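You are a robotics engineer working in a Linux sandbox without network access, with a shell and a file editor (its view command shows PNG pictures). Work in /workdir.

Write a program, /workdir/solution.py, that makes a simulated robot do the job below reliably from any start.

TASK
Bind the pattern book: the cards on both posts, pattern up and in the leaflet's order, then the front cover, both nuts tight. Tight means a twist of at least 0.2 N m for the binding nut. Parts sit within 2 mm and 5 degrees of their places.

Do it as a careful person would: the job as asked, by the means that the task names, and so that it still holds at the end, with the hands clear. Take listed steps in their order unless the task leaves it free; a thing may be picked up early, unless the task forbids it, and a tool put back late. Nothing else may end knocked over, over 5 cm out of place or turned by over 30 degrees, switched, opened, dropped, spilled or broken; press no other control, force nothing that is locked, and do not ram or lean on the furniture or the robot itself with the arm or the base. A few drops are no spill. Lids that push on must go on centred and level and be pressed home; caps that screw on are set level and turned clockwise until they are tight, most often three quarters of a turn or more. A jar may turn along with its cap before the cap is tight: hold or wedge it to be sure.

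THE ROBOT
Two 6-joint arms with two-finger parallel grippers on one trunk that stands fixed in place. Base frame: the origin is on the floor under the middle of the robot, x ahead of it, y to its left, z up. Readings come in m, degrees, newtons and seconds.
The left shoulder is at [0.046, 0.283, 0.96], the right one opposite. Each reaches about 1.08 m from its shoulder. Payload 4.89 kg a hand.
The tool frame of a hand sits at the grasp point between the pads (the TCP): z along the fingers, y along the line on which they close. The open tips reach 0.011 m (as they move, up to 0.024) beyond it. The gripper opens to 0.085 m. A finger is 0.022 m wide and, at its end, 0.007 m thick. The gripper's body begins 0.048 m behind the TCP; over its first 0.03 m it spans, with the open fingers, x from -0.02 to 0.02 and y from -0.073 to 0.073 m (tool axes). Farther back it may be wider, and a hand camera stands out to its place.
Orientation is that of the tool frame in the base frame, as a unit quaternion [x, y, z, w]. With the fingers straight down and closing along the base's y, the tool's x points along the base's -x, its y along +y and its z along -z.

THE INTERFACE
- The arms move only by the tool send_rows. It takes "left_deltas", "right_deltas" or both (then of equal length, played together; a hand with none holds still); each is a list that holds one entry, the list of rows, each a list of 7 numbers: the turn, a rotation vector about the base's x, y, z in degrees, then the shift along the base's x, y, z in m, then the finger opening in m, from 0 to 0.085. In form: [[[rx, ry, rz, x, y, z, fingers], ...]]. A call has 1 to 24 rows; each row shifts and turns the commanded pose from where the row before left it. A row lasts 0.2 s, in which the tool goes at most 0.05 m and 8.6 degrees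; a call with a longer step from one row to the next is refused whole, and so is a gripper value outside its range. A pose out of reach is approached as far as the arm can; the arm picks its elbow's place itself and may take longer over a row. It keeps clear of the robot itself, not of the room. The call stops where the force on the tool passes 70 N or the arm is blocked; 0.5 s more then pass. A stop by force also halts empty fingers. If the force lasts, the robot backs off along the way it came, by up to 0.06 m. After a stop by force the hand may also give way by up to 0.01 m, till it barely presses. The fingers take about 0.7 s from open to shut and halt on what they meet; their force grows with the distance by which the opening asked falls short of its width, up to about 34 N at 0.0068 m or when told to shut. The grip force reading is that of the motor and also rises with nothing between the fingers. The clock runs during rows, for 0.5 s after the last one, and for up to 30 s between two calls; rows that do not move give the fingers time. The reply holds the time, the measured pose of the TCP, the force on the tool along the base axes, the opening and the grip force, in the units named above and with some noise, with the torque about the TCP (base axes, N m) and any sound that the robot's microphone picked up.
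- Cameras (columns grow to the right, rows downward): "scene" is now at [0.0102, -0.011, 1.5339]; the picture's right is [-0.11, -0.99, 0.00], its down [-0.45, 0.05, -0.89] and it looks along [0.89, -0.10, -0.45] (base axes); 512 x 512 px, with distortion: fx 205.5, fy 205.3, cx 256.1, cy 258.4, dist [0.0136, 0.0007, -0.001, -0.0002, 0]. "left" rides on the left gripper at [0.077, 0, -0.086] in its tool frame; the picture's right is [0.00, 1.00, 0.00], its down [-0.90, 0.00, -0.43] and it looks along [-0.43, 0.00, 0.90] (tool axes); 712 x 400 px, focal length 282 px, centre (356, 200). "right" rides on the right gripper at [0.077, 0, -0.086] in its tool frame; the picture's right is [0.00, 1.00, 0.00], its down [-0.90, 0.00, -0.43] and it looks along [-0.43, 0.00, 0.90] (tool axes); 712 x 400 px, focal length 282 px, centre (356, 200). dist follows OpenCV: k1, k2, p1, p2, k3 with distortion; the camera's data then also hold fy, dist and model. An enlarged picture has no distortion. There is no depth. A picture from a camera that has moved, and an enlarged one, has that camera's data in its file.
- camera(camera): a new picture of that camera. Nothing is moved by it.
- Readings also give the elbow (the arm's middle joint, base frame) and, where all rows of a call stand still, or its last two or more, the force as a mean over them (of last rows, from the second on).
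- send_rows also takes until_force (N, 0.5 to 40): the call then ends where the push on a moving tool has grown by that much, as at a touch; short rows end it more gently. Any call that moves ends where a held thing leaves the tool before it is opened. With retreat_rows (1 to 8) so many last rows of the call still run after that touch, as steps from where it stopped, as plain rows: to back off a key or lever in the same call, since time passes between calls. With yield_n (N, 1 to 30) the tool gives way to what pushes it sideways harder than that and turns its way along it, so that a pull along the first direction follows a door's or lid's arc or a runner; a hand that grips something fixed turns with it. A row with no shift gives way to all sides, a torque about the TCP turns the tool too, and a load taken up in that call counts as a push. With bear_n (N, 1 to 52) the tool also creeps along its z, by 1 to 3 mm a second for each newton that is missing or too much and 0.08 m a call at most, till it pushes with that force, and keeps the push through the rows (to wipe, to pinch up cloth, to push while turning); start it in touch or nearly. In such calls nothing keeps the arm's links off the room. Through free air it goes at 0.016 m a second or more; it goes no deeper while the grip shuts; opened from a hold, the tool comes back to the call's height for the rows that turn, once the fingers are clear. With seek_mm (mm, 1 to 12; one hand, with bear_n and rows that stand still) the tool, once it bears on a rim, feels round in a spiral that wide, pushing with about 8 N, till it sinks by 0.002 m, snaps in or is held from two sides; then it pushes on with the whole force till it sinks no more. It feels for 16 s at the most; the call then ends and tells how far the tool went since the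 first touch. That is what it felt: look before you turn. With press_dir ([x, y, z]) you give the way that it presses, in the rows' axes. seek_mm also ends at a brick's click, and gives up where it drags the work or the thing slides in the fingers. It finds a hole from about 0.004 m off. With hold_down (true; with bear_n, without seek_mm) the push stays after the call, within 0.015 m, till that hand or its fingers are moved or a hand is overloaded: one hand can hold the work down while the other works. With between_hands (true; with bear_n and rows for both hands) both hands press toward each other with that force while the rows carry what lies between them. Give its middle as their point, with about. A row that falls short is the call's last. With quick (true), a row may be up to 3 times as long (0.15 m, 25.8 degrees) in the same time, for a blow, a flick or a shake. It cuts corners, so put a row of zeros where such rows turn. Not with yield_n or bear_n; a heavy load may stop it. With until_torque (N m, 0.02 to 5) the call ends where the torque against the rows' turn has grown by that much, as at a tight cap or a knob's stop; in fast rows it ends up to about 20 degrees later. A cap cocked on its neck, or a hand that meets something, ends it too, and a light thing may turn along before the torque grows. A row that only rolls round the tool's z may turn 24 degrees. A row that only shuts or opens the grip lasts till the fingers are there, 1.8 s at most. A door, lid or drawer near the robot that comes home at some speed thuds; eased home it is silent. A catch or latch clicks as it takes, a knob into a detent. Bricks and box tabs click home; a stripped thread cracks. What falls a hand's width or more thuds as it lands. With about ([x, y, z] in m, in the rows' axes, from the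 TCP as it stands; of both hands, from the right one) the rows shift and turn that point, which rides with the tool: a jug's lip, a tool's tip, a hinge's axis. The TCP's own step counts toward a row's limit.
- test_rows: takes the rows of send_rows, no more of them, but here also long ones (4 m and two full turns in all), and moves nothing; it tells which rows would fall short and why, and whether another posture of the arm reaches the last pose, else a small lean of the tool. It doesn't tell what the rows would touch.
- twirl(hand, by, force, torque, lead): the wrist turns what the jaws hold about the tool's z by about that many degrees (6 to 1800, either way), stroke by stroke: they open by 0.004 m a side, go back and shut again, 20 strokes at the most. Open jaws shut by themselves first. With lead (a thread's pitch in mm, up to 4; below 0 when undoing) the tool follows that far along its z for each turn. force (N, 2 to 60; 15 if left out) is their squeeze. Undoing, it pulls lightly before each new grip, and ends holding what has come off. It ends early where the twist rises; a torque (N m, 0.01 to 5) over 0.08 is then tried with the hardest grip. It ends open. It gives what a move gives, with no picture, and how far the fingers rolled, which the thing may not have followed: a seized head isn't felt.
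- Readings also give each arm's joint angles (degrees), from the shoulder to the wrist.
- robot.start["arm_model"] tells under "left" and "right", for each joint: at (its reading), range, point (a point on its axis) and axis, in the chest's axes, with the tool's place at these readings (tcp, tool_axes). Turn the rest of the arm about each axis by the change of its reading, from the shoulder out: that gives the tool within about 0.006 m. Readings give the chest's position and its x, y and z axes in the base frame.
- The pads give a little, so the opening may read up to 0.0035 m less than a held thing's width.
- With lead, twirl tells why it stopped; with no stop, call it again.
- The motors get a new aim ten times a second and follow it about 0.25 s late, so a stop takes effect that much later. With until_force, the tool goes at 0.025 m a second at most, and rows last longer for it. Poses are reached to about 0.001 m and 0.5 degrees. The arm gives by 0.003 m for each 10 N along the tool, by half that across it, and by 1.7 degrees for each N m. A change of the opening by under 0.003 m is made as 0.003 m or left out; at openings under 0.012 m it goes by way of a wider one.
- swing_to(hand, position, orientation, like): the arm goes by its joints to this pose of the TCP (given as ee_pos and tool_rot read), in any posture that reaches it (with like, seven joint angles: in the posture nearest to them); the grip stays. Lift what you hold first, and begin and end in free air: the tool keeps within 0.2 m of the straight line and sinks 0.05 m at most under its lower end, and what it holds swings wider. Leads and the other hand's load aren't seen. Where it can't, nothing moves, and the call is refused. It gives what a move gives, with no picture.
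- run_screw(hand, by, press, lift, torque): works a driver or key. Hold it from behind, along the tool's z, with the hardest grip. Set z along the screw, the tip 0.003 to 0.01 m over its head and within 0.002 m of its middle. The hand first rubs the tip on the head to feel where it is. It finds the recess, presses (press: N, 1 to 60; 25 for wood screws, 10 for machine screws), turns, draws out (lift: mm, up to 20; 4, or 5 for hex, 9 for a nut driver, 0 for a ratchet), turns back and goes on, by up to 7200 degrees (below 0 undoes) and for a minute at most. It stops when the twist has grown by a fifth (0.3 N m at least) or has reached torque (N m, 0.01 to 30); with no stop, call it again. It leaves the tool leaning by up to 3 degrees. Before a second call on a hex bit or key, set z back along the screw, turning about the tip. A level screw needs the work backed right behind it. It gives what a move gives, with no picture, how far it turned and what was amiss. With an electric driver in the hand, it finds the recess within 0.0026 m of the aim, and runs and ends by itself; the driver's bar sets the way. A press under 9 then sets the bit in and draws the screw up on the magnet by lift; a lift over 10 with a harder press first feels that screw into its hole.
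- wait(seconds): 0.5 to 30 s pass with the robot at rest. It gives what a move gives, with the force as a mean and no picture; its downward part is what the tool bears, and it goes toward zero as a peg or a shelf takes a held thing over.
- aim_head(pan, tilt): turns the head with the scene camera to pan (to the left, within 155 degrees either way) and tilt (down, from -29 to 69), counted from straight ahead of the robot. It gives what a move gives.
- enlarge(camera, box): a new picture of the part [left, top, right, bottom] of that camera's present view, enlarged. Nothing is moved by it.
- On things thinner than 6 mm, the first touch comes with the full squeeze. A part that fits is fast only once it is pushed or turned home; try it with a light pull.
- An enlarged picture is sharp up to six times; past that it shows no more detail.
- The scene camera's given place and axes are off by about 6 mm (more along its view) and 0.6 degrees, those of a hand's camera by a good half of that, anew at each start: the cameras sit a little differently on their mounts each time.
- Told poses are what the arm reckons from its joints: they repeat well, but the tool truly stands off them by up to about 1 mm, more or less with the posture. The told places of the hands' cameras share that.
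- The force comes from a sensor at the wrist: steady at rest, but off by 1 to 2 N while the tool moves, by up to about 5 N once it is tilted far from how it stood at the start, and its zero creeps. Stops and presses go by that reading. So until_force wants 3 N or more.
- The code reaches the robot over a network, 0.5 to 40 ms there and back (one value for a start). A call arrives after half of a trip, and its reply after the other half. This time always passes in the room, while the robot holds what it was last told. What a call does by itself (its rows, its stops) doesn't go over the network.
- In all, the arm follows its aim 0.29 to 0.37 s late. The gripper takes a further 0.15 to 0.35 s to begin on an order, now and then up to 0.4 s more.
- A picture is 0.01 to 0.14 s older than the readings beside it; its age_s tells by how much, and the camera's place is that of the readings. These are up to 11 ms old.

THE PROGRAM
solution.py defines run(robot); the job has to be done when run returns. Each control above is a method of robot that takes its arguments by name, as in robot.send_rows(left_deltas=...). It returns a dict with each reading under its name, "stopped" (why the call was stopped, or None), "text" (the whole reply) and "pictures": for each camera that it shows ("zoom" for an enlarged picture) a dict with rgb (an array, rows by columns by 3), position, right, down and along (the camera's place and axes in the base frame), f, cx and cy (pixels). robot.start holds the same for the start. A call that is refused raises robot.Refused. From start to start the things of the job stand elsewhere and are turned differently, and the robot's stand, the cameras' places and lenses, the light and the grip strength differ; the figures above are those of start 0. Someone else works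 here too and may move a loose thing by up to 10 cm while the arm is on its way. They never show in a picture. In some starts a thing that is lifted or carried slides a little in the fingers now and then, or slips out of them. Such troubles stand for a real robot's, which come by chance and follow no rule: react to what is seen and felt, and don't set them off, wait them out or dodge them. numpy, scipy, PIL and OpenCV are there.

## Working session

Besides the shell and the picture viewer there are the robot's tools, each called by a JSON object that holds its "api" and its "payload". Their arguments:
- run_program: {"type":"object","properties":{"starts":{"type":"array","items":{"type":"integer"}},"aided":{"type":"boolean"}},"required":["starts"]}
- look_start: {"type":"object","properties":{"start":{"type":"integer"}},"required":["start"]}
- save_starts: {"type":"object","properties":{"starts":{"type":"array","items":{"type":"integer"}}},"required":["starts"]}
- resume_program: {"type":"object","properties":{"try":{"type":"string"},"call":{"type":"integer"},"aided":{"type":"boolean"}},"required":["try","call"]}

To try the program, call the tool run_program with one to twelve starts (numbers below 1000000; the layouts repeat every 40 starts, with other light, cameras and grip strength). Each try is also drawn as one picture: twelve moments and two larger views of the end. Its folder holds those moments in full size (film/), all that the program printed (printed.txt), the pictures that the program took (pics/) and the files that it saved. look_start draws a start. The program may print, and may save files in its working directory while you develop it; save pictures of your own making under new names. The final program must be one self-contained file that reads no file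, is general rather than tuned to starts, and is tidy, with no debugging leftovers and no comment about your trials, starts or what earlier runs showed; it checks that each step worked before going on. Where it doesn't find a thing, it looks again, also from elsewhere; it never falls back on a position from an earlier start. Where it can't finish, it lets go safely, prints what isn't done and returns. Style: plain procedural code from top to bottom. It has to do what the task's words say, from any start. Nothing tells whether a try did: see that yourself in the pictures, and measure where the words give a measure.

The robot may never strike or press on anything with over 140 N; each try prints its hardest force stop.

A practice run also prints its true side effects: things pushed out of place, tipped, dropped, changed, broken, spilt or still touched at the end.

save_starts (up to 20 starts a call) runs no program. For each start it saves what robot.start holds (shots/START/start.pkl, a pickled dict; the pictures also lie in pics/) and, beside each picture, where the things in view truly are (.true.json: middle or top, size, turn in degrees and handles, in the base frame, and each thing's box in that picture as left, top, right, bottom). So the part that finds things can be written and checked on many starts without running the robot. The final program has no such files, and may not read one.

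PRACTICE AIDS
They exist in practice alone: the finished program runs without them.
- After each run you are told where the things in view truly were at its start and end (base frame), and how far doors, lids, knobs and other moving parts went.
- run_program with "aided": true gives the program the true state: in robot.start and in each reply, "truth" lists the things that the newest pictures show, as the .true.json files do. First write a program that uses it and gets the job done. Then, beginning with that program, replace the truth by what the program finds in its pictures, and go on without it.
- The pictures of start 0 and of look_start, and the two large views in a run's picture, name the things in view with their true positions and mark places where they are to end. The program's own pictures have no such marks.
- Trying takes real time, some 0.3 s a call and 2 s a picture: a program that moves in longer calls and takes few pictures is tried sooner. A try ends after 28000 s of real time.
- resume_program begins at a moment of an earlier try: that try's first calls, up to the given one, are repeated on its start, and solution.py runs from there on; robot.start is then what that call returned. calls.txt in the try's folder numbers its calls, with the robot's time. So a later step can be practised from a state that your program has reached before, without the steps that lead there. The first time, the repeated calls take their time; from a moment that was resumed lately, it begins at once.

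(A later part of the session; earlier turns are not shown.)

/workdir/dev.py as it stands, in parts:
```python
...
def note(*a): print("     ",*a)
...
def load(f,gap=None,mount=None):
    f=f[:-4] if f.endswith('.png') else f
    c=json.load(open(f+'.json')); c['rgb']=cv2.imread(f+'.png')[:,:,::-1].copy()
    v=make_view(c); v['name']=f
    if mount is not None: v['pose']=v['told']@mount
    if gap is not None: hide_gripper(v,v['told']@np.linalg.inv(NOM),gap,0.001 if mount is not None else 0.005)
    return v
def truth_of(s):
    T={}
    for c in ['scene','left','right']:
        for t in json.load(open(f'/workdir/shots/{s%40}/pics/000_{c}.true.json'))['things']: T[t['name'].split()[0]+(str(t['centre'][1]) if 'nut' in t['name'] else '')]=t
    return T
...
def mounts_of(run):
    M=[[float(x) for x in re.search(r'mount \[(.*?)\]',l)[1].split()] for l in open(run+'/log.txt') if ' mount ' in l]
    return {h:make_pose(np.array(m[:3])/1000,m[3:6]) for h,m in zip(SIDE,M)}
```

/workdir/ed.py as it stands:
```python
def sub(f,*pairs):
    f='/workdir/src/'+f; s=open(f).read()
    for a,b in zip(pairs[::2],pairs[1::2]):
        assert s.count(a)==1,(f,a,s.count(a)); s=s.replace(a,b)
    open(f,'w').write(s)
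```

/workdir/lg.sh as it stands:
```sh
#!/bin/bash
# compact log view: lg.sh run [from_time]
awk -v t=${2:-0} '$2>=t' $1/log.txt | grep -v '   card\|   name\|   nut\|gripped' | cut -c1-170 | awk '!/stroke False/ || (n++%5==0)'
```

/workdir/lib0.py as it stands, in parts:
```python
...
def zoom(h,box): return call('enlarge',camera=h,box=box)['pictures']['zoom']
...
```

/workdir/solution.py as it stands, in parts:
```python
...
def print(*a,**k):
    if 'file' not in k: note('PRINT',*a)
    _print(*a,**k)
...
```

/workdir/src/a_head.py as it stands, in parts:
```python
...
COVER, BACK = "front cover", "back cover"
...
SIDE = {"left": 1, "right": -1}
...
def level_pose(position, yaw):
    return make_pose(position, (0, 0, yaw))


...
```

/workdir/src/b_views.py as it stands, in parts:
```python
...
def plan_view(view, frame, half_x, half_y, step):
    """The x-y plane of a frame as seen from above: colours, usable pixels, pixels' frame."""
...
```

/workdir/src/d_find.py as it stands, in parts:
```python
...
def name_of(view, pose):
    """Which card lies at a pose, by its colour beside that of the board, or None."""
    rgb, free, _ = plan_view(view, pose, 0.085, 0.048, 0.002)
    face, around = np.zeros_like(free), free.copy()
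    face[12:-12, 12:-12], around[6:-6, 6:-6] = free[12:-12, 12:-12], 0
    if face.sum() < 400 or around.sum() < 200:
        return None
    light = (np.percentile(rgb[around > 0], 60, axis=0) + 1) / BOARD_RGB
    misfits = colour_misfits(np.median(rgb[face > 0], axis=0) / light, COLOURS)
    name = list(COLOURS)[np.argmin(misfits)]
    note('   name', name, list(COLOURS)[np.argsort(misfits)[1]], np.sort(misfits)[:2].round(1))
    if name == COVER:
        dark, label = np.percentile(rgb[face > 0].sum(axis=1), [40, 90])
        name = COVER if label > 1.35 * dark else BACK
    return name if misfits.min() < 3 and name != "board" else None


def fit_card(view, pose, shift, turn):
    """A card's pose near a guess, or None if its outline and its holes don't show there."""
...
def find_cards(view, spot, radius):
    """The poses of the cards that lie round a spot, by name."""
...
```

{"api": "run_program", "payload": {"starts": [61,59], "aided": true}}

```text
start 61: the program ran to its end; ended at 793 s after 471 calls; force stops 0; side effects: none; picture: runs/014_start61/film.png
truly, at the start (base frame, m): black pattern card middle [0.831, -0.185, 0.762], turned -90.0 degrees; purple pattern card middle [0.931, 0.305, 0.762], turned -90.0 degrees; blue pattern card middle [0.931, -0.345, 0.762], turned -90.0 degrees; green pattern card middle [0.831, 0.145, 0.762], turned -90.0 degrees; yellow pattern card middle [0.931, -0.185, 0.762], turned -90.0 degrees; orange pattern card middle [0.831, 0.305, 0.762], turned -90.0 degrees; red pattern card middle [0.931, 0.145, 0.762], turned -90.0 degrees; front cover middle [0.831, -0.345, 0.763], turned -90.0 degrees; binding nut middle [0.806, 0.02, 0.76], turned -90.0 degrees; binding nut middle [0.806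, -0.06, 0.76], turned -90.0 degrees
truly, at the end (base frame, m): black pattern card middle [0.9, -0.021, 0.766], turned -90.0 degrees; purple pattern card middle [0.901, -0.02, 0.769], turned -90.0 degrees; blue pattern card middle [0.901, -0.02, 0.772], turned -89.0 degrees; green pattern card middle [0.901, -0.019, 0.775], turned -90.0 degrees; yellow pattern card middle [0.901, -0.02, 0.778], turned -89.0 degrees; orange pattern card middle [0.9, -0.02, 0.781], turned -89.0 degrees; red pattern card middle [0.901, -0.02, 0.784], turned -89.0 degrees; front cover middle [0.901, -0.02, 0.788], turned -89.0 degrees; binding nut middle [0.917, -0.062, 0.797], turned -115.0 degrees; binding nut middle [0.916, 0.022, 0.797], turned -109.0 degrees
The book is bound: black, purple, blue, green, yellow, orange, red, front cover, both nuts tight.
time 793.3

start 59: the program ran to its end; ended at 678 s after 392 calls; force stops 0; side effects: none; picture: runs/014_start59/film.png
truly, at the start (base frame, m): black pattern card middle [0.831, 0.015, 0.762], turned -90.0 degrees; purple pattern card middle [0.931, 0.505, 0.762], turned -90.0 degrees; blue pattern card middle [0.931, -0.145, 0.762], turned -90.0 degrees; green pattern card middle [0.831, 0.345, 0.762], turned -90.0 degrees; yellow pattern card middle [0.931, 0.015, 0.762], turned -90.0 degrees; orange pattern card middle [0.831, 0.505, 0.762], turned -90.0 degrees; red pattern card middle [0.931, 0.345, 0.762], turned -90.0 degrees; front cover middle [0.831, -0.145, 0.763], turned -90.0 degrees; binding nut middle [0.788, 0.225, 0.76], turned 19.0 degrees; binding nut middle [0.791, 0.129, 0.76], turned -54.0 degrees; kit board middle [0.881, 0.18, 0.752], turned -90.0 degrees; back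 cover middle [0.901, 0.18, 0.783], turned -90.0 degrees
truly, at the end (base frame, m): black pattern card middle [0.9, 0.18, 0.766], turned -90.0 degrees; purple pattern card middle [0.9, 0.18, 0.769], turned -89.0 degrees; blue pattern card middle [0.901, 0.179, 0.772], turned -90.0 degrees; green pattern card middle [0.9, 0.179, 0.775], turned -89.0 degrees; yellow pattern card middle [0.901, 0.179, 0.778], turned -90.0 degrees; orange pattern card middle [0.901, 0.179, 0.781], turned -90.0 degrees; red pattern card middle [0.901, 0.18, 0.784], turned -90.0 degrees; front cover middle [0.901, 0.18, 0.788], turned -90.0 degrees; binding nut middle [0.917, 0.137, 0.797], turned -2.0 degrees; binding nut middle [0.916, 0.221, 0.797], turned -78.0 degrees
nut: the fingers didn't close on the thing
The book is bound: black, purple, blue, green, yellow, orange, red, front cover, both nuts tight.
time 678.4
```

```bash
cd /workdir; for s in 61 59; do L=runs/014_start$s/log.txt; grep 'height 0\.[0-9]*$' $L | grep -v TRUE; grep 'TRUE held [^b]\|TRUE held bl' $L | cut -c22-140; t=$(grep -m1 'plan nut' $L | awk '{print $2}'); ./lg.sh runs/014_start$s $t | cut -c1-140| grep -v 'plan nut\|book'; done
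```

```text
  15   20.6 height 0.7647
  26   44.2 height 0.7643
 black  err [0.2 1.1 1. ] yaw 0.1 tilt 3.7/4 slid [ 1.9 -0.7  3.7] [-0.4 -3.9  0.2]
 purple err [-1.  -0.3  0.5] yaw 0.4 tilt 0.3/0 slid [-0.2  1.1  0.6] [ 0.  -0.2  0.2]
 blue p err [0.9 0.3 0.8] yaw 0.0 tilt 0.4/0 slid [-0.8 -0.6 -0.7] [-0.4  0.1  0. ]
 green  err [0.8 0.7 1. ] yaw 0.4 tilt 3.6/4 slid [ 2.1 -0.9  4. ] [-0.2 -3.7  0.3]
 yellow err [0.4 0.6 0.8] yaw 0.1 tilt 0.5/0 slid [-0.2 -0.5 -0.7] [-0.1  0.1 -0. ]
 orange err [-1.3 -0.6 -0.1] yaw -0.0 tilt 0.3/0 slid [-0.   1.   0.1] [ 0.1  0.2 -0.1]
 red pa err [-0.5  0.2  0.7] yaw 0.3 tilt 0.5/0 slid [ 0.5  0.6 -0.5] [-0.  -0.2  0.4]
 front  err [0.8 0.7 1.1] yaw -0.2 tilt 0.2/0 slid [-0.6 -0.6 -1.2] [ 0.   0.1 -0.3]
 180  269.9 TRUE front cover front  err [1.  0.8 1. ] yaw 0.5 tilt 0.8/0 seated [ 0.1 -0.4 -0.2]
 188  283.1 TRUE binding bindin err [-1.   0.1  0.8] yaw 90.0 tilt 0.0/0
 195  292.7 TRUE held bindin err [-1.8  0.2  1. ] yaw 65.3 tilt 0.5/0 slid [ 0.8 -0.3  0.4] [-0.3  0.3 -0. ]
 196  294.3 TRUE aligned bindin [0.918, 0.022, 0.814] -90.0 0 back [([0.901, -0.02, 0.783], -90.0)]
 197  298.1 lowered 0.0113 [0.5, 0.0, 0.3]
 203  304.6 TRUE binding bindin err [-1.1  0.3  0.3] yaw 138.0 tilt 0.0/0 over seat [-0.2 -1.   6.3]
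 210  316.0 stroke False 96 0.8106 0.0257 [1.7, 1.6, -0.3] [-0.05, 0.03, 0.01]
 233  363.8 stroke False 96 0.8092 0.0257 [1.1, 3.4, 0.4] [-0.02, 0.07, 0.01]
 257  412.6 stroke False 96 0.8079 0.0257 [1.2, 3.9, -0.1] [0.01, 0.02, 0.02]
 280  456.7 stroke False 96 0.8066 0.0254 [0.0, 3.6, -0.1] [0.04, -0.03, 0.04]
 304  504.3 stroke False 96 0.8052 0.0257 [1.3, 0.4, 0.0] [0.04, -0.08, 0.02]
 308  512.8 stroke True 81 0.805 0.0254 [0.0, 1.4, 1.0] [-0.03, 0.02, -0.07]
 312  522.4 tight 0.3 0.28 True 44 40.6 [0.2, 0.2, -0.3] [0.02, 0.02, -0.1]
 316  528.1 tight 0.3 0.3 True 5 40.4 [-1.4, 0.2, -0.4] [-0.04, 0.07, -0.29]
 321  532.4 TRUE binding bindin err [-1.   0.6  0.7] yaw 110.0 tilt 0.0/0 over seat [-0.1 -0.7  0.6]
 329  546.0 TRUE binding bindin err [0.4 0.9 0.7] yaw 90.0 tilt 0.0/0
 336  555.9 TRUE held bindin err [-0.8  0.1  1.5] yaw 112.6 tilt 0.3/0 slid [ 0.9 -0.3 -0.1] [-0.   0.7  0. ]
 337  557.5 TRUE aligned bindin [0.919, -0.061, 0.815] -90.0 0 back [([0.901, -0.021, 0.783], -90.0)]
 338  561.4 lowered 0.0116 [-1.9, -0.7, 1.1]
 344  569.1 TRUE binding bindin err [-0.2  1.   0.3] yaw 160.0 tilt 0.0/0 over seat [-0.2 -0.   5.3]
 371  617.7 stroke False 96 0.8094 0.0254 [-0.8, -3.7, 3.0] [0.22, -0.06, 0.07]
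 396  661.9 stroke False 96 0.8081 0.0254 [-0.8, -4.5, 0.4] [0.19, -0.03, 0.07]
 422  708.6 stroke False 96 0.8068 0.0254 [-1.2, -3.6, 2.8] [0.15, -0.07, 0.07]
 447  753.5 stroke False 96 0.8054 0.0254 [1.0, -5.1, 0.5] [0.28, -0.03, 0.08]
 457  771.9 stroke True 77 0.8054 0.0261 [-0.2, -1.4, 1.5] [0.15, -0.14, -0.06]
 461  779.8 tight 0.3 0.29 True 20 40.1 [-0.5, -0.4, -0.4] [0.11, -0.07, -0.06]
 465  785.2 tight 0.3 0.31 True 9 40.7 [1.3, 0.7, -0.3] [0.04, -0.07, -0.25]
 470  789.2 TRUE binding bindin err [0.3 0.9 0.7] yaw 115.0 tilt 0.0/0 over seat [-0.7 -0.1 -0.3]
 471  793.3 PRINT time 793.3
  15   21.1 height 0.7632
  26   44.9 height 0.7648
 black  err [ 0.3 -0.6 -1.5] yaw 0.5 tilt 0.8/1 slid [ 0.6 -0.7  1.6] [-0.5  0.3  0.1]
 purple err [ 0.8 -0.5 -1.8] yaw -0.5 tilt 1.0/1 slid [-0.8 -0.5  2.1] [0.6 0.  0.1]
 blue p err [ 0.7 -0.3 -1.5] yaw 0.1 tilt 0.8/1 slid [ 0.3 -0.1  2. ] [ 0.4 -0.   0. ]
 green  err [ 0.8 -0.5 -1.3] yaw 0.1 tilt 0.4/0 slid [-1.  -0.8  2.9] [ 0.1 -0.1 -0.1]
 yellow err [ 1.2 -0.2 -0.4] yaw -0.2 tilt 0.5/0 slid [-1.1 -0.8  2.2] [ 0.1 -0.5 -0.3]
 orange err [ 0.3 -1.1 -1.5] yaw 0.1 tilt 0.8/1 slid [ 0.4 -0.3  2.8] [ 0.3 -0.3  0.1]
 red pa err [ 0.2 -0.3 -1.5] yaw -0.5 tilt 1.9/0 slid [-0.8 -0.8  2.9] [-1.5 -0.4 -0.1]
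 front  err [ 0.9 -0.4 -1.2] yaw 0.4 tilt 0.4/1 slid [-1.  -0.7  0.5] [-0.2  0.1 -0.5]
 191  279.4 TRUE front cover front  err [ 0.6 -0.5 -0.8] yaw 0.4 tilt 0.3/0 seated [ 0.2 -0.4 -0.7]
 198  287.5 TRUE binding bindin err [ 0.8 -0.5 -1. ] yaw -20.0 tilt 0.0/0
 202  294.1 PRINT nut: the fingers didn't close on the thing
 211  303.2 TRUE binding bindin err [ 0.5 -0.5 -0.8] yaw 54.0 tilt 0.0/0
 218  313.0 TRUE held bindin err [ 0.5 -0.7 -1.2] yaw 40.3 tilt 0.5/1 slid [0.3 0.3 1.7] [-0.7  0.3  0. ]
 219  314.5 TRUE aligned bindin [0.917, 0.222, 0.814] -54.0 1 back [([0.901, 0.18, 0.783], -90.0)]
 220  318.1 lowered 0.0112 [-1.1, 0.4, 1.7]
 226  326.9 TRUE binding bindin err [-0.  -0.7 -1. ] yaw 151.0 tilt 0.0/0 over seat [ 0.3 -0.3  6.1]
 232  340.4 stroke False 192 0.809 0.0255 [-0.6, 1.1, 1.5] [-0.13, -0.14, 0.04]
 255  399.9 stroke False 192 0.8063 0.0255 [-0.8, 2.5, 1.1] [0.02, -0.09, 0.03]
 279  459.0 stroke True 151 0.8038 0.0252 [-1.8, 0.7, 1.1] [-0.05, -0.13, -0.13]
 283  466.9 tight 0.3 0.29 True 20 37.3 [-1.6, 0.2, 1.3] [-0.01, -0.12, -0.16]
 287  471.8 tight 0.3 0.29 True 3 36.6 [-1.4, 1.2, 0.5] [0.04, -0.11, -0.16]
 292  476.2 TRUE binding bindin err [ 0.7 -0.1 -0.6] yaw 78.0 tilt 0.0/0 over seat [-0.1 -0.7  0.4]
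 303  489.4 TRUE binding bindin err [ 0.5 -0.1 -1.2] yaw -22.0 tilt 0.0/0
 310  499.2 TRUE held bindin err [ 0.6 -0.6 -0.7] yaw -40.6 tilt 0.5/1 slid [0.2 0.2 1.7] [-0.4  0.1 -0. ]
 314  503.9 TRUE aligned bindin [0.917, 0.138, 0.816] 23.0 0 back [([0.901, 0.179, 0.783], -90.0)]
 315  507.8 lowered 0.0118 [-0.6, 0.4, 1.5]
 321  516.6 TRUE binding bindin err [ 0.5 -0.4 -1.3] yaw 72.0 tilt 0.0/0 over seat [0.2 0.5 5.5]
 327  530.5 stroke False 192 0.8087 0.0258 [-1.5, 1.0, 0.3] [0.02, -0.19, 0.03]
 355  596.9 stroke False 192 0.806 0.0258 [-3.4, -0.5, 0.7] [0.08, -0.03, 0.05]
 378  656.9 stroke True 150 0.8037 0.0255 [-1.4, -1.5, 1.0] [0.03, -0.16, -0.07]
 382  665.5 tight 0.3 0.3 True 32 36.3 [0.0, 0.3, 0.8] [-0.03, -0.17, -0.12]
 386  670.8 tight 0.3 0.31 True 5 36.9 [0.4, 0.3, 0.6] [0.03, -0.05, -0.27]
 391  674.8 TRUE binding bindin err [ 0.6  0.1 -0.9] yaw 2.0 tilt 0.0/0 over seat [-0.6 -0.1 -0.1]
 392  678.4 PRINT time 678.4
```

```bash
cd /workdir && grep -h gripped runs/014_start59/log.txt | tail -4; grep -h '   name' runs/014_*/log.txt runs/013_*/log.txt | awk '{k=$4; if(k=="front"){m1=$(NF-1)}; print}' | python3 -c "
import sys,re,collections
D=collections.defaultdict(list)
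for l in sys.stdin:
    m=re.search(r'name (front cover|\w+) (front cover|\w+) \[(.*)\]',l); a,b=map(float,m[3].split()); D[m[1]].append((a,round(b-a,1),m[2][:3]))
for k,v in D.items(): print(k,len(v),sorted(v)[-3:],sorted(v,key=lambda x:x[1])[:3])
"; grep -h '   nut' runs/014_*/log.txt | awk '{printf "%.1f ", $(NF-1)+$NF}' | tr ' ' '\n' | sort -n | uniq -c | tr '\n' ';'; grep -h '   book' runs/014_*/log.txt | awk '{print $NF}' | sort -n | head -5 | tr '\n' ' '
```

```text
 179  264.5 gripped 0.0561 17.7 [-0.7, 0.3, 0.7]
 202  294.1 gripped 0.0218 0.0 [-1.1, -0.2, 0.7]
 215  309.9 gripped 0.0255 16.9 [-0.3, -0.3, 2.0]
 307  496.1 gripped 0.0255 17.0 [-0.7, 0.5, 1.3]
purple 12 [(1.8, 1.5, 'bla'), (2.2, 1.2, 'bla'), (2.7, 0.6, 'bla')] [(2.7, 0.6, 'bla'), (2.2, 1.2, 'bla'), (1.8, 1.5, 'bla')]
orange 18 [(0.9, 1.5, 'yel'), (1.0, 1.5, 'red'), (1.2, 0.6, 'yel')] [(1.2, 0.6, 'yel'), (0.8, 1.2, 'red'), (0.8, 1.2, 'red')]
green 14 [(0.8, 3.9, 'bla'), (0.9, 2.7, 'bla'), (1.1, 2.4, 'bla')] [(1.1, 2.4, 'bla'), (0.9, 2.7, 'bla'), (0.7, 2.7, 'bla')]
red 16 [(1.0, 1.3, 'fro'), (1.2, 0.7, 'fro'), (2.3, 0.0, 'fro')] [(2.3, 0.0, 'fro'), (1.2, 0.7, 'fro'), (1.0, 1.3, 'fro')]
front cover 27 [(2.0, 0.7, 'bla'), (2.1, 0.2, 'red'), (2.2, 0.0, 'red')] [(2.2, 0.0, 'red'), (2.1, 0.2, 'red'), (1.7, 0.4, 'boa')]
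yellow 16 [(1.0, 1.0, 'ora'), (1.1, 1.0, 'ora'), (1.1, 1.3, 'ora')] [(1.0, 0.9, 'boa'), (1.0, 0.9, 'ora'), (1.0, 1.0, 'boa')]
board 39 [(1.5, 0.0, 'yel'), (1.5, 0.7, 'fro'), (1.6, 0.2, 'ora')] [(1.5, 0.0, 'yel'), (1.6, 0.2, 'ora'), (0.6, 0.7, 'fro')]
black 20 [(0.9, 2.6, 'fro'), (1.7, 0.8, 'fro'), (1.8, 0.2, 'fro')] [(1.8, 0.2, 'fro'), (1.7, 0.8, 'fro'), (0.7, 1.9, 'fro')]
blue 16 [(1.2, 3.0, 'pur'), (1.2, 3.1, 'pur'), (1.2, 3.2, 'pur')] [(1.2, 2.5, 'pur'), (1.2, 3.0, 'pur'), (1.2, 3.1, 'pur')]
      8 0.3;      7 0.4;      1 0.5;      5 0.6;      4 0.7;      4 0.8;      6 0.9;     10 1.0;      5 1.2;      3 1.3;      3 1.4;      1 1.7;      4 1.8;     12 1.9;      5 2.0;0.64 0.74 0.75 0.75 0.78 
```

```bash
cd /workdir && cat > t7.py <<'E'
from dev import *
import dev
N=[]
dev.note=lambda *a:N.append(a)
def pattern_of(view, pose):
    rgb, free, _ = plan_view(view, pose, 0.062, 0.025, 0.001)
    gray = np.log(rgb.sum(axis=2, dtype=np.float32) + 20)
    detail = cv2.GaussianBlur(gray, (0, 0), 1.3) - cv2.GaussianBlur(gray, (0, 0), 4)
    return np.tanh(detail / 0.1) * cv2.erode(free, np.ones((9, 9), np.uint8))
def like(a,b): return (a*b).sum()/np.sqrt((a*a*(b!=0)).sum()*(b*b*(a!=0)).sum()+1e-6)
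for R in ('runs/013_start41','runs/014_start61','runs/014_start59'):
    s=int(R[-2:]); T=truth_of(s); M=mounts_of(R); c=np.array(T['black']['centre'])+[0.05,0.165,0]; P={}
    for h in SIDE:
        f=sorted(glob.glob(R+f'/pics/*_{h}.png'))[4]; v=load(f,0.085,M[h]); N.clear()
        C=find_cards(v,[c[0],c[1]+SIDE[h]*0.2,0.764],0.3)
        print(s,h,[(a[1][:3],a[2][:3],*a[3].tolist()) for a in N if 'name' in a[0] and a[1]!='board'][:7])
        for n,p in C.items(): P[n]=pattern_of(v,p)
    L=[l for l in open(R+'/log.txt')]
    Z=[f for f in sorted(glob.glob(R+'/pics/*zoom.png'))[1:] if json.load(open(f[:-3]+'json'))['f']<700]
    k=0; O=['black','purple','blue','green','yellow','orange','red',COVER]; out=[]
    for i,n in enumerate(O):
        for f in Z[3*i+2:3*i+3]:
            v=load(f); h='left' if v['told'][1,3]>c[1] else 'right'; v=load(f,0.085,M[h])
            p=fit_card(v,level_pose([c[0]+.02,c[1],0.768+0.003*i],-90),(0.001,0.001,0.003),(2,2,1))
            if p is None: out.append(n+' nofit'); continue
            q=pattern_of(v,p); sc={m:like(q,P[m]) for m in P}
            out.append(f"{n[:3]} {sc[n]:.2f}/{max(x for m,x in sc.items() if m!=n):.2f}/{like(q[::-1,::-1],P[n]):.2f}")
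    print('   ',*out)
E
python3 t7.py
```

```text
41 left [('pur', 'bla', 0.5, 4.6), ('ora', 'red', 0.7, 2.5), ('red', 'ora', 0.2, 2.7), ('gre', 'bla', 0.3, 3.9), ('fro', 'boa', 0.2, 1.7), ('red', 'fro', 0.4, 2.6), ('fro', 'red', 2.2, 2.3)]
41 right [('blu', 'pur', 0.1, 4.5), ('yel', 'ora', 0.1, 2.6), ('fro', 'boa', 1.8, 2.3), ('bla', 'fro', 0.3, 3.0), ('fro', 'boa', 0.2, 1.7), ('fro', 'boa', 0.5, 1.8), ('bla', 'fro', 0.7, 2.7)]
    bla 0.74/0.10/-0.03 pur 0.84/0.13/-0.14 blu 0.81/0.31/-0.06 gre 0.61/0.14/-0.11 yel 0.82/0.33/0.04 ora 0.86/0.16/0.06 red 0.85/0.06/-0.03 fro 0.03/0.05/-0.04
61 left [('pur', 'bla', 0.6, 4.4), ('ora', 'red', 0.8, 2.5), ('gre', 'bla', 0.3, 3.8), ('red', 'ora', 0.3, 2.6), ('red', 'fro', 0.5, 2.5), ('fro', 'boa', 0.2, 1.7), ('red', 'fro', 2.1, 2.2)]
61 right [('blu', 'pur', 0.2, 4.5), ('yel', 'ora', 0.3, 2.6), ('bla', 'fro', 0.2, 3.0), ('fro', 'boa', 0.7, 2.0), ('fro', 'boa', 0.2, 1.7), ('bla', 'fro', 0.4, 2.6), ('blu', 'pur', 1.2, 4.3)]
    bla 0.72/0.29/-0.07 pur 0.85/0.12/-0.12 blu 0.79/0.34/-0.07 gre 0.43/0.18/0.01 yel 0.79/0.40/0.06 ora 0.83/0.21/0.05 red 0.82/0.11/-0.04 fro 0.87/0.11/0.01
59 left [('pur', 'blu', 0.4, 4.5), ('ora', 'red', 1.0, 2.5), ('red', 'ora', 0.1, 2.7), ('gre', 'bla', 0.3, 3.9), ('red', 'fro', 0.3, 2.7), ('red', 'fro', 2.4, 2.4), ('yel', 'boa', 1.1, 2.5)]
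59 right [('blu', 'pur', 0.1, 4.5), ('yel', 'ora', 0.5, 2.3), ('bla', 'fro', 0.2, 3.0), ('fro', 'boa', 0.4, 1.8), ('fro', 'boa', 0.4, 1.8), ('blu', 'pur', 1.0, 4.2), ('bla', 'fro', 0.4, 2.6)]
    bla 0.71/0.07/-0.05 pur 0.88/0.11/-0.14 blu 0.86/0.21/-0.08 gre 0.50/0.14/-0.10 yel 0.88/0.14/0.00 ora 0.88/0.18/0.04 red 0.87/0.10/-0.04 fro 0.86/-0.00/0.02
```

```bash
cd /workdir && python3 - <<'E'
from ed import sub
sub('d_find.py','''        dark, label = np.percentile(rgb[face > 0].sum(axis=1), [40, 90])
        name = COVER if label > 1.35 * dark else BACK
    return name if misfits.min() < 3 and name != "board" else None
''','''        cloth, label = np.median(rgb[12:-12, 12:-12, 1]), np.percentile(rgb[22:-22, 30:-30, 1], 65)
        note('   label', round(label / cloth, 2))
        name = COVER if label > 1.6 * cloth else BACK
    return name if misfits.min() < 2 and name != "board" else None


def pattern_of(view, pose):
    """The fine drawing on a card's face, free of light and shade."""
    rgb, free, _ = plan_view(view, pose, 0.062, 0.025, 0.001)
    gray = np.log(rgb.sum(axis=2, dtype=np.float32) + 20)
    detail = cv2.GaussianBlur(gray, (0, 0), 1.3) - cv2.GaussianBlur(gray, (0, 0), 4)
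    return np.tanh(detail / 0.1) * cv2.erode(free, np.ones((9, 9), np.uint8))


def likeness(view, pose, pattern):
    """How well the face at a pose agrees with a pattern seen before, from -1 to 1."""
    match = cv2.matchTemplate(pattern_of(view, pose), pattern[2:-2, 2:-2], cv2.TM_CCORR_NORMED)
    note("   like", round(match.max(), 2))
    return match.max()
''')
s=open('t7.py').read()
a=s.index('def pattern_of'); b=s.index("for R in")
s=s[:a]+s[b:]
s=s.replace("q=pattern_of(v,p); sc={m:like(q,P[m]) for m in P}","sc={m:likeness(v,p,P[m]) for m in P}").replace("/{like(q[::-1,::-1],P[n]):.2f}","").replace("""print(s,h,[(a[1][:3],a[2][:3],*a[3].tolist()) for a in N if 'name' in a[0] and a[1]!='board'][:7])""","""print(s,h,[float(a[1]) for a in N if 'label' in a[0]],{n[:3]:p[:3,3].round(3).tolist() for n,p in C.items() if 'cover' in n})""")
open('t7.py','w').write(s)
E
python3 t7.py
```

```text
41 left [1.0, 1.58, 1.7, 1.27] {'bac': [0.801, 0.08, 0.765]}
41 right [1.0, 0.99, 3.09] {'bac': [1.035, -0.132, 0.764], 'fro': [0.731, -0.245, 0.769]}
    bla 0.75/0.10 pur 0.88/0.13 blu 0.82/0.25 gre 0.87/0.20 yel 0.82/0.15 ora 0.88/0.25 red 0.86/0.12 fro 0.88/0.08
61 left [1.01, 1.62, 1.27] {'bac': [0.9, -0.019, 0.765]}
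61 right [2.91, 1.01] {'fro': [0.831, -0.344, 0.767], 'bac': [0.902, -0.016, 0.763]}
    bla 0.76/0.29 pur 0.88/0.16 blu 0.81/0.36 gre 0.78/0.23 yel 0.79/0.38 ora 0.85/0.28 red 0.83/0.14 fro 0.87/0.14
59 left [1.03, 1.64, 1.23] {'bac': [0.897, 0.194, 0.772]}
59 right [3.02, 0.99] {'fro': [0.83, -0.146, 0.765], 'bac': [0.901, 0.18, 0.764]}
    bla 0.77/0.10 pur 0.90/0.13 blu 0.88/0.25 gre 0.86/0.18 yel 0.89/0.16 ora 0.89/0.25 red 0.88/0.12 fro 0.87/0.07
```

```bash
cd /workdir && wc -l src/*.py && cat src/a_head.py src/b_views.py
```

```text
  105 src/a_head.py
  110 src/b_views.py
  162 src/c_fit.py
  147 src/d_find.py
  191 src/e_move.py
  115 src/f_look.py
  372 src/g_job.py
 1202 total
"""Binds the pattern book: the cards in the leaflet's order, the front cover, two tight nuts.

Lengths are in m and angles in degrees. A pose is a 4 x 4 matrix in the base frame.
A card's frame lies in the middle of its top face, x along it and y toward its holes.
A nut's frame lies in the middle of its top face.
"""
import itertools

import cv2
import numpy as np
from scipy.optimize import least_squares, linear_sum_assignment
from scipy.spatial.transform import Rotation

# The parts of the kit.
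CARD_LENGTH, CARD_WIDTH = 0.130, 0.056
CARD_THICKNESS, COVER_THICKNESS = 0.003, 0.004
HOLES = np.array([[-0.042, 0.016, 0.0], [0.042, 0.016, 0.0]])
HOLE_RADIUS = 0.0035
POST_HEIGHT, POST_RADIUS = 0.040, 0.00275
POST_TIP_HEIGHT, POST_TIP_RADIUS = 0.003, 0.00125
BOARD_LENGTH, BOARD_WIDTH, RAIL_HEIGHT = 0.82, 0.30, 0.008
NUT_WIDTH, NUT_HEIGHT, KNURL_HEIGHT = 0.0255, 0.015, 0.010
NUT_FACE_RADIUS, BORE_RADIUS, PITCH = 0.012, 0.0033, 0.001
JIG_LENGTH, JIG_WIDTH = 0.155, 0.080
CARDS = ["black", "red", "orange", "yellow", "green", "blue", "purple"]
COVER, BACK = "front cover", "back cover"

# Hue, saturation and value of each thing in a light that gives the board its plain colour.
BOARD_RGB = np.array([0.8, 0.65, 0.48])
COLOURS = {"black": (0, 0.03, 0.3), "red": (0, 0.68, 0.85), "orange": (25, 0.76, 1.0),
           "yellow": (50, 0.7, 1.0), "green": (117, 0.45, 0.6), "blue": (220, 0.62, 0.72),
           "purple": (275, 0.58, 0.69), COVER: (12, 0.37, 0.45), "board": (32, 0.4, 0.8)}
STACK_HEIGHT = len(CARDS) * CARD_THICKNESS + COVER_THICKNESS

# The robot and its grips: the opening asked before and while it holds a thing.
CARD_OPENING, CARD_GRIP = 0.066, 0.052
NUT_OPENING, NUT_GRIP = 0.038, 0.022
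WIDE_OPEN, FINGER_WIDTH = 0.085, 0.022
TIGHT_TWISTS = (0.30, 0.27, 0.25, 0.23)
SIDE = {"left": 1, "right": -1}
UP = np.array([0.0, 0.0, 1.0])


class Unfinished(Exception):
    """A step of the job can't be done."""


# ---------------------------------------------------------------- poses

def make_pose(position=(0, 0, 0), turn=(0, 0, 0)):
    pose = np.eye(4)
    pose[:3, :3] = Rotation.from_rotvec(turn, degrees=True).as_matrix()
    pose[:3, 3] = position
    return pose


def level_pose(position, yaw):
    return make_pose(position, (0, 0, yaw))


def shifted(pose, shift):
    return make_pose(shift) @ pose


def raised(pose, height):
    return shifted(pose, height * UP)


def levelled(pose):
    return level_pose(pose[:3, 3], yaw_of(pose))


def carried(pose, points):
    return np.asarray(points) @ pose[:3, :3].T + pose[:3, 3]


def yaw_of(pose):
    return np.degrees(np.arctan2(pose[1, 0], pose[0, 0]))


def tilt_of(pose):
    return np.degrees(np.arccos(np.clip(pose[2, 2], -1, 1)))


def turn_between(start, end):
    return Rotation.from_matrix(end[:3, :3] @ start[:3, :3].T).as_rotvec(degrees=True)


def distance(a, b):
    return np.linalg.norm(a[:3, 3] - b[:3, 3])


def wrapped(angle):
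    return (angle + 180) % 360 - 180


def thickness_of(name):
    return COVER_THICKNESS if name == COVER else CARD_THICKNESS


def tip_reach(gap):
    """How far the finger tips stand out beyond the TCP; they swing on an arc."""
    return np.sqrt(0.0572 ** 2 - (gap / 2 - 0.006) ** 2) - 0.0329


# ---------------------------------------------------------------- pictures

def make_view(picture):
    """A picture without distortion, its camera's pose and a mask of the usable pixels."""
    rgb = np.ascontiguousarray(picture["rgb"], dtype=np.uint8)
    lens = np.array([[picture["f"], 0, picture["cx"]],
                     [0, picture.get("fy", picture["f"]), picture["cy"]], [0, 0, 1.0]])
    lens[:2, 2] -= 0.5
    if picture.get("dist") is not None:
        rgb = cv2.undistort(rgb, lens, np.asarray(picture["dist"], float))
    axes = np.column_stack([picture["right"], picture["down"], picture["along"]])
    told = make_pose(picture["position"], Rotation.from_matrix(axes).as_rotvec(degrees=True))
    return {"rgb": rgb, "lens": lens, "told": told, "pose": told, "edges": {},
            "free": np.ones(rgb.shape[:2], np.uint8)}


def project(view, points):
    local = (np.asarray(points) - view["pose"][:3, 3]) @ view["pose"][:3, :3]
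    flat = local[..., :2] / np.maximum(local[..., 2:], 1e-4)
    return flat * np.diag(view["lens"])[:2] + view["lens"][:2, 2]


def rays_of(view, pixels):
    flat = (np.asarray(pixels, float) - view["lens"][:2, 2]) / np.diag(view["lens"])[:2]
    rays = np.concatenate([flat, np.ones_like(flat[..., :1])], axis=-1) @ view["pose"][:3, :3].T
    return rays / np.linalg.norm(rays, axis=-1, keepdims=True)


def hide_box(view, frame, xs, ys, zs):
    """Marks the pixels that a box, given in a frame, covers."""
    corners = project(view, carried(frame, list(itertools.product(xs, ys, zs))))
    hull = cv2.convexHull(np.clip(corners, -2e4, 2e4).astype(np.int32))
    cv2.fillConvexPoly(view["free"], hull, 0)


def hide_gripper(view, tool, gap, margin):
    tip, half = tip_reach(gap) + margin, gap / 2 - margin
    wide = 0.011 + margin
    hide_box(view, tool, (-0.02, 0.02 + margin), (-0.07, 0.07), (-0.06, -0.048 + margin))
    for side in (1, -1):
        hide_box(view, tool, (-wide, wide), (side * half, side * (half + 0.010 + 2 * margin)),
                 (tip - 0.04, tip))
        hide_box(view, tool, (-0.02, 0.015 + margin), (side * half, side * (half + 0.04)),
                 (-0.06, tip - 0.032))
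        hide_box(view, tool, (-0.02, 0.02 + margin), (side * (half - 0.008), side * (half + 0.012)),
                 (-0.06, tip - 0.042))


def sample(image, pixels):
    """Interpolated values of an image at a two-dimensional array of pixels; 0 outside it."""
    return cv2.remap(image, np.clip(pixels, -9, 9e3).astype(np.float32), None, cv2.INTER_LINEAR)


def plan_view(view, frame, half_x, half_y, step):
    """The x-y plane of a frame as seen from above: colours, usable pixels, pixels' frame."""
    grid = frame @ make_pose((-half_x, half_y, 0)) @ np.diag([step, -step, 1, 1])
    warp = view["lens"] @ (np.linalg.inv(view["pose"]) @ grid)[:3, [0, 1, 3]]
    size = round(2 * half_x / step) + 1, round(2 * half_y / step) + 1
    flags = cv2.INTER_LINEAR | cv2.WARP_INVERSE_MAP
    rgb = cv2.warpPerspective(view["rgb"], warp, size, flags=flags)
    free = cv2.warpPerspective(view["free"] * 255, warp, size, flags=flags) == 255
    return rgb, free.astype(np.uint8), grid


def fit_camera_mount(views, spot):
    """How a hand camera truly sits, from marks seen in several views of the cards at a spot.

    Returns the correction to its told pose and the height of the cards, or None."""
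    sift, marks = cv2.SIFT_create(contrastThreshold=0.02), []
    for view in views:
        rgb, free, grid = plan_view(view, make_pose(spot), 0.10, 0.20, 0.0006)
        free = cv2.erode(free, np.ones((15, 15), np.uint8))
        keys, looks = sift.detectAndCompute(cv2.cvtColor(rgb, cv2.COLOR_RGB2GRAY), free)
        if len(keys) > 10:
            places = carried(grid, [(*key.pt, 0) for key in keys])
            local = rays_of(view, project(view, places)) @ view["pose"][:3, :3]
            marks.append((view["told"], places, local, looks))
    pairs = []
    for a, b in itertools.combinations(marks, 2):
        for best, second in cv2.BFMatcher().knnMatch(a[3], b[3], k=2):
            i, j = best.queryIdx, best.trainIdx
            if best.distance < 0.7 * second.distance and np.linalg.norm(a[1][i] - b[1][j]) < 0.06:
                pairs.append((a[0], a[2][i], b[0], b[2][j]))
    if len(pairs) < 80:
        return None
    told_a, local_a, told_b, local_b = map(np.array, zip(*pairs))

    def on_plane(cameras, local, height):
        rays = np.einsum("nij,nj->ni", cameras[:, :3, :3], local)
        ranges = (height - cameras[:, 2, 3]) / rays[:, 2]
        return cameras[:, :2, 3] + rays[:, :2] * ranges[:, None], ranges

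    def misses(change):
        """How far apart the two sightings of each mark lie, in mm at a range of 0.25 m."""
        mount, height = make_pose(change[:3] / 1000, change[3:6]), spot[2] + change[6] / 1000
        a, range_a = on_plane(told_a @ mount, local_a, height)
        b, range_b = on_plane(told_b @ mount, local_b, height)
        return (a - b) * 500 / (range_a + range_b)[:, None]

    change, prior = np.zeros(7), np.array([0.05, 0.05, 0.05, 0.5, 0.5, 0.5, 0])
    for scale in (8.0, 2.0, 0.5):
        change = least_squares(lambda c: np.r_[misses(c).ravel(), c * prior], change,
                               loss="cauchy", f_scale=scale).x
    good = np.linalg.norm(misses(change), axis=1) < 1.2
    note("mount", change.round(2), good.sum(), len(good), np.median(np.linalg.norm(misses(change), axis=1)).round(2))
    if good.sum() < max(60, 0.3 * len(good)):
        return None
    return make_pose(change[:3] / 1000, change[3:6]), spot[2] + change[6] / 1000
```

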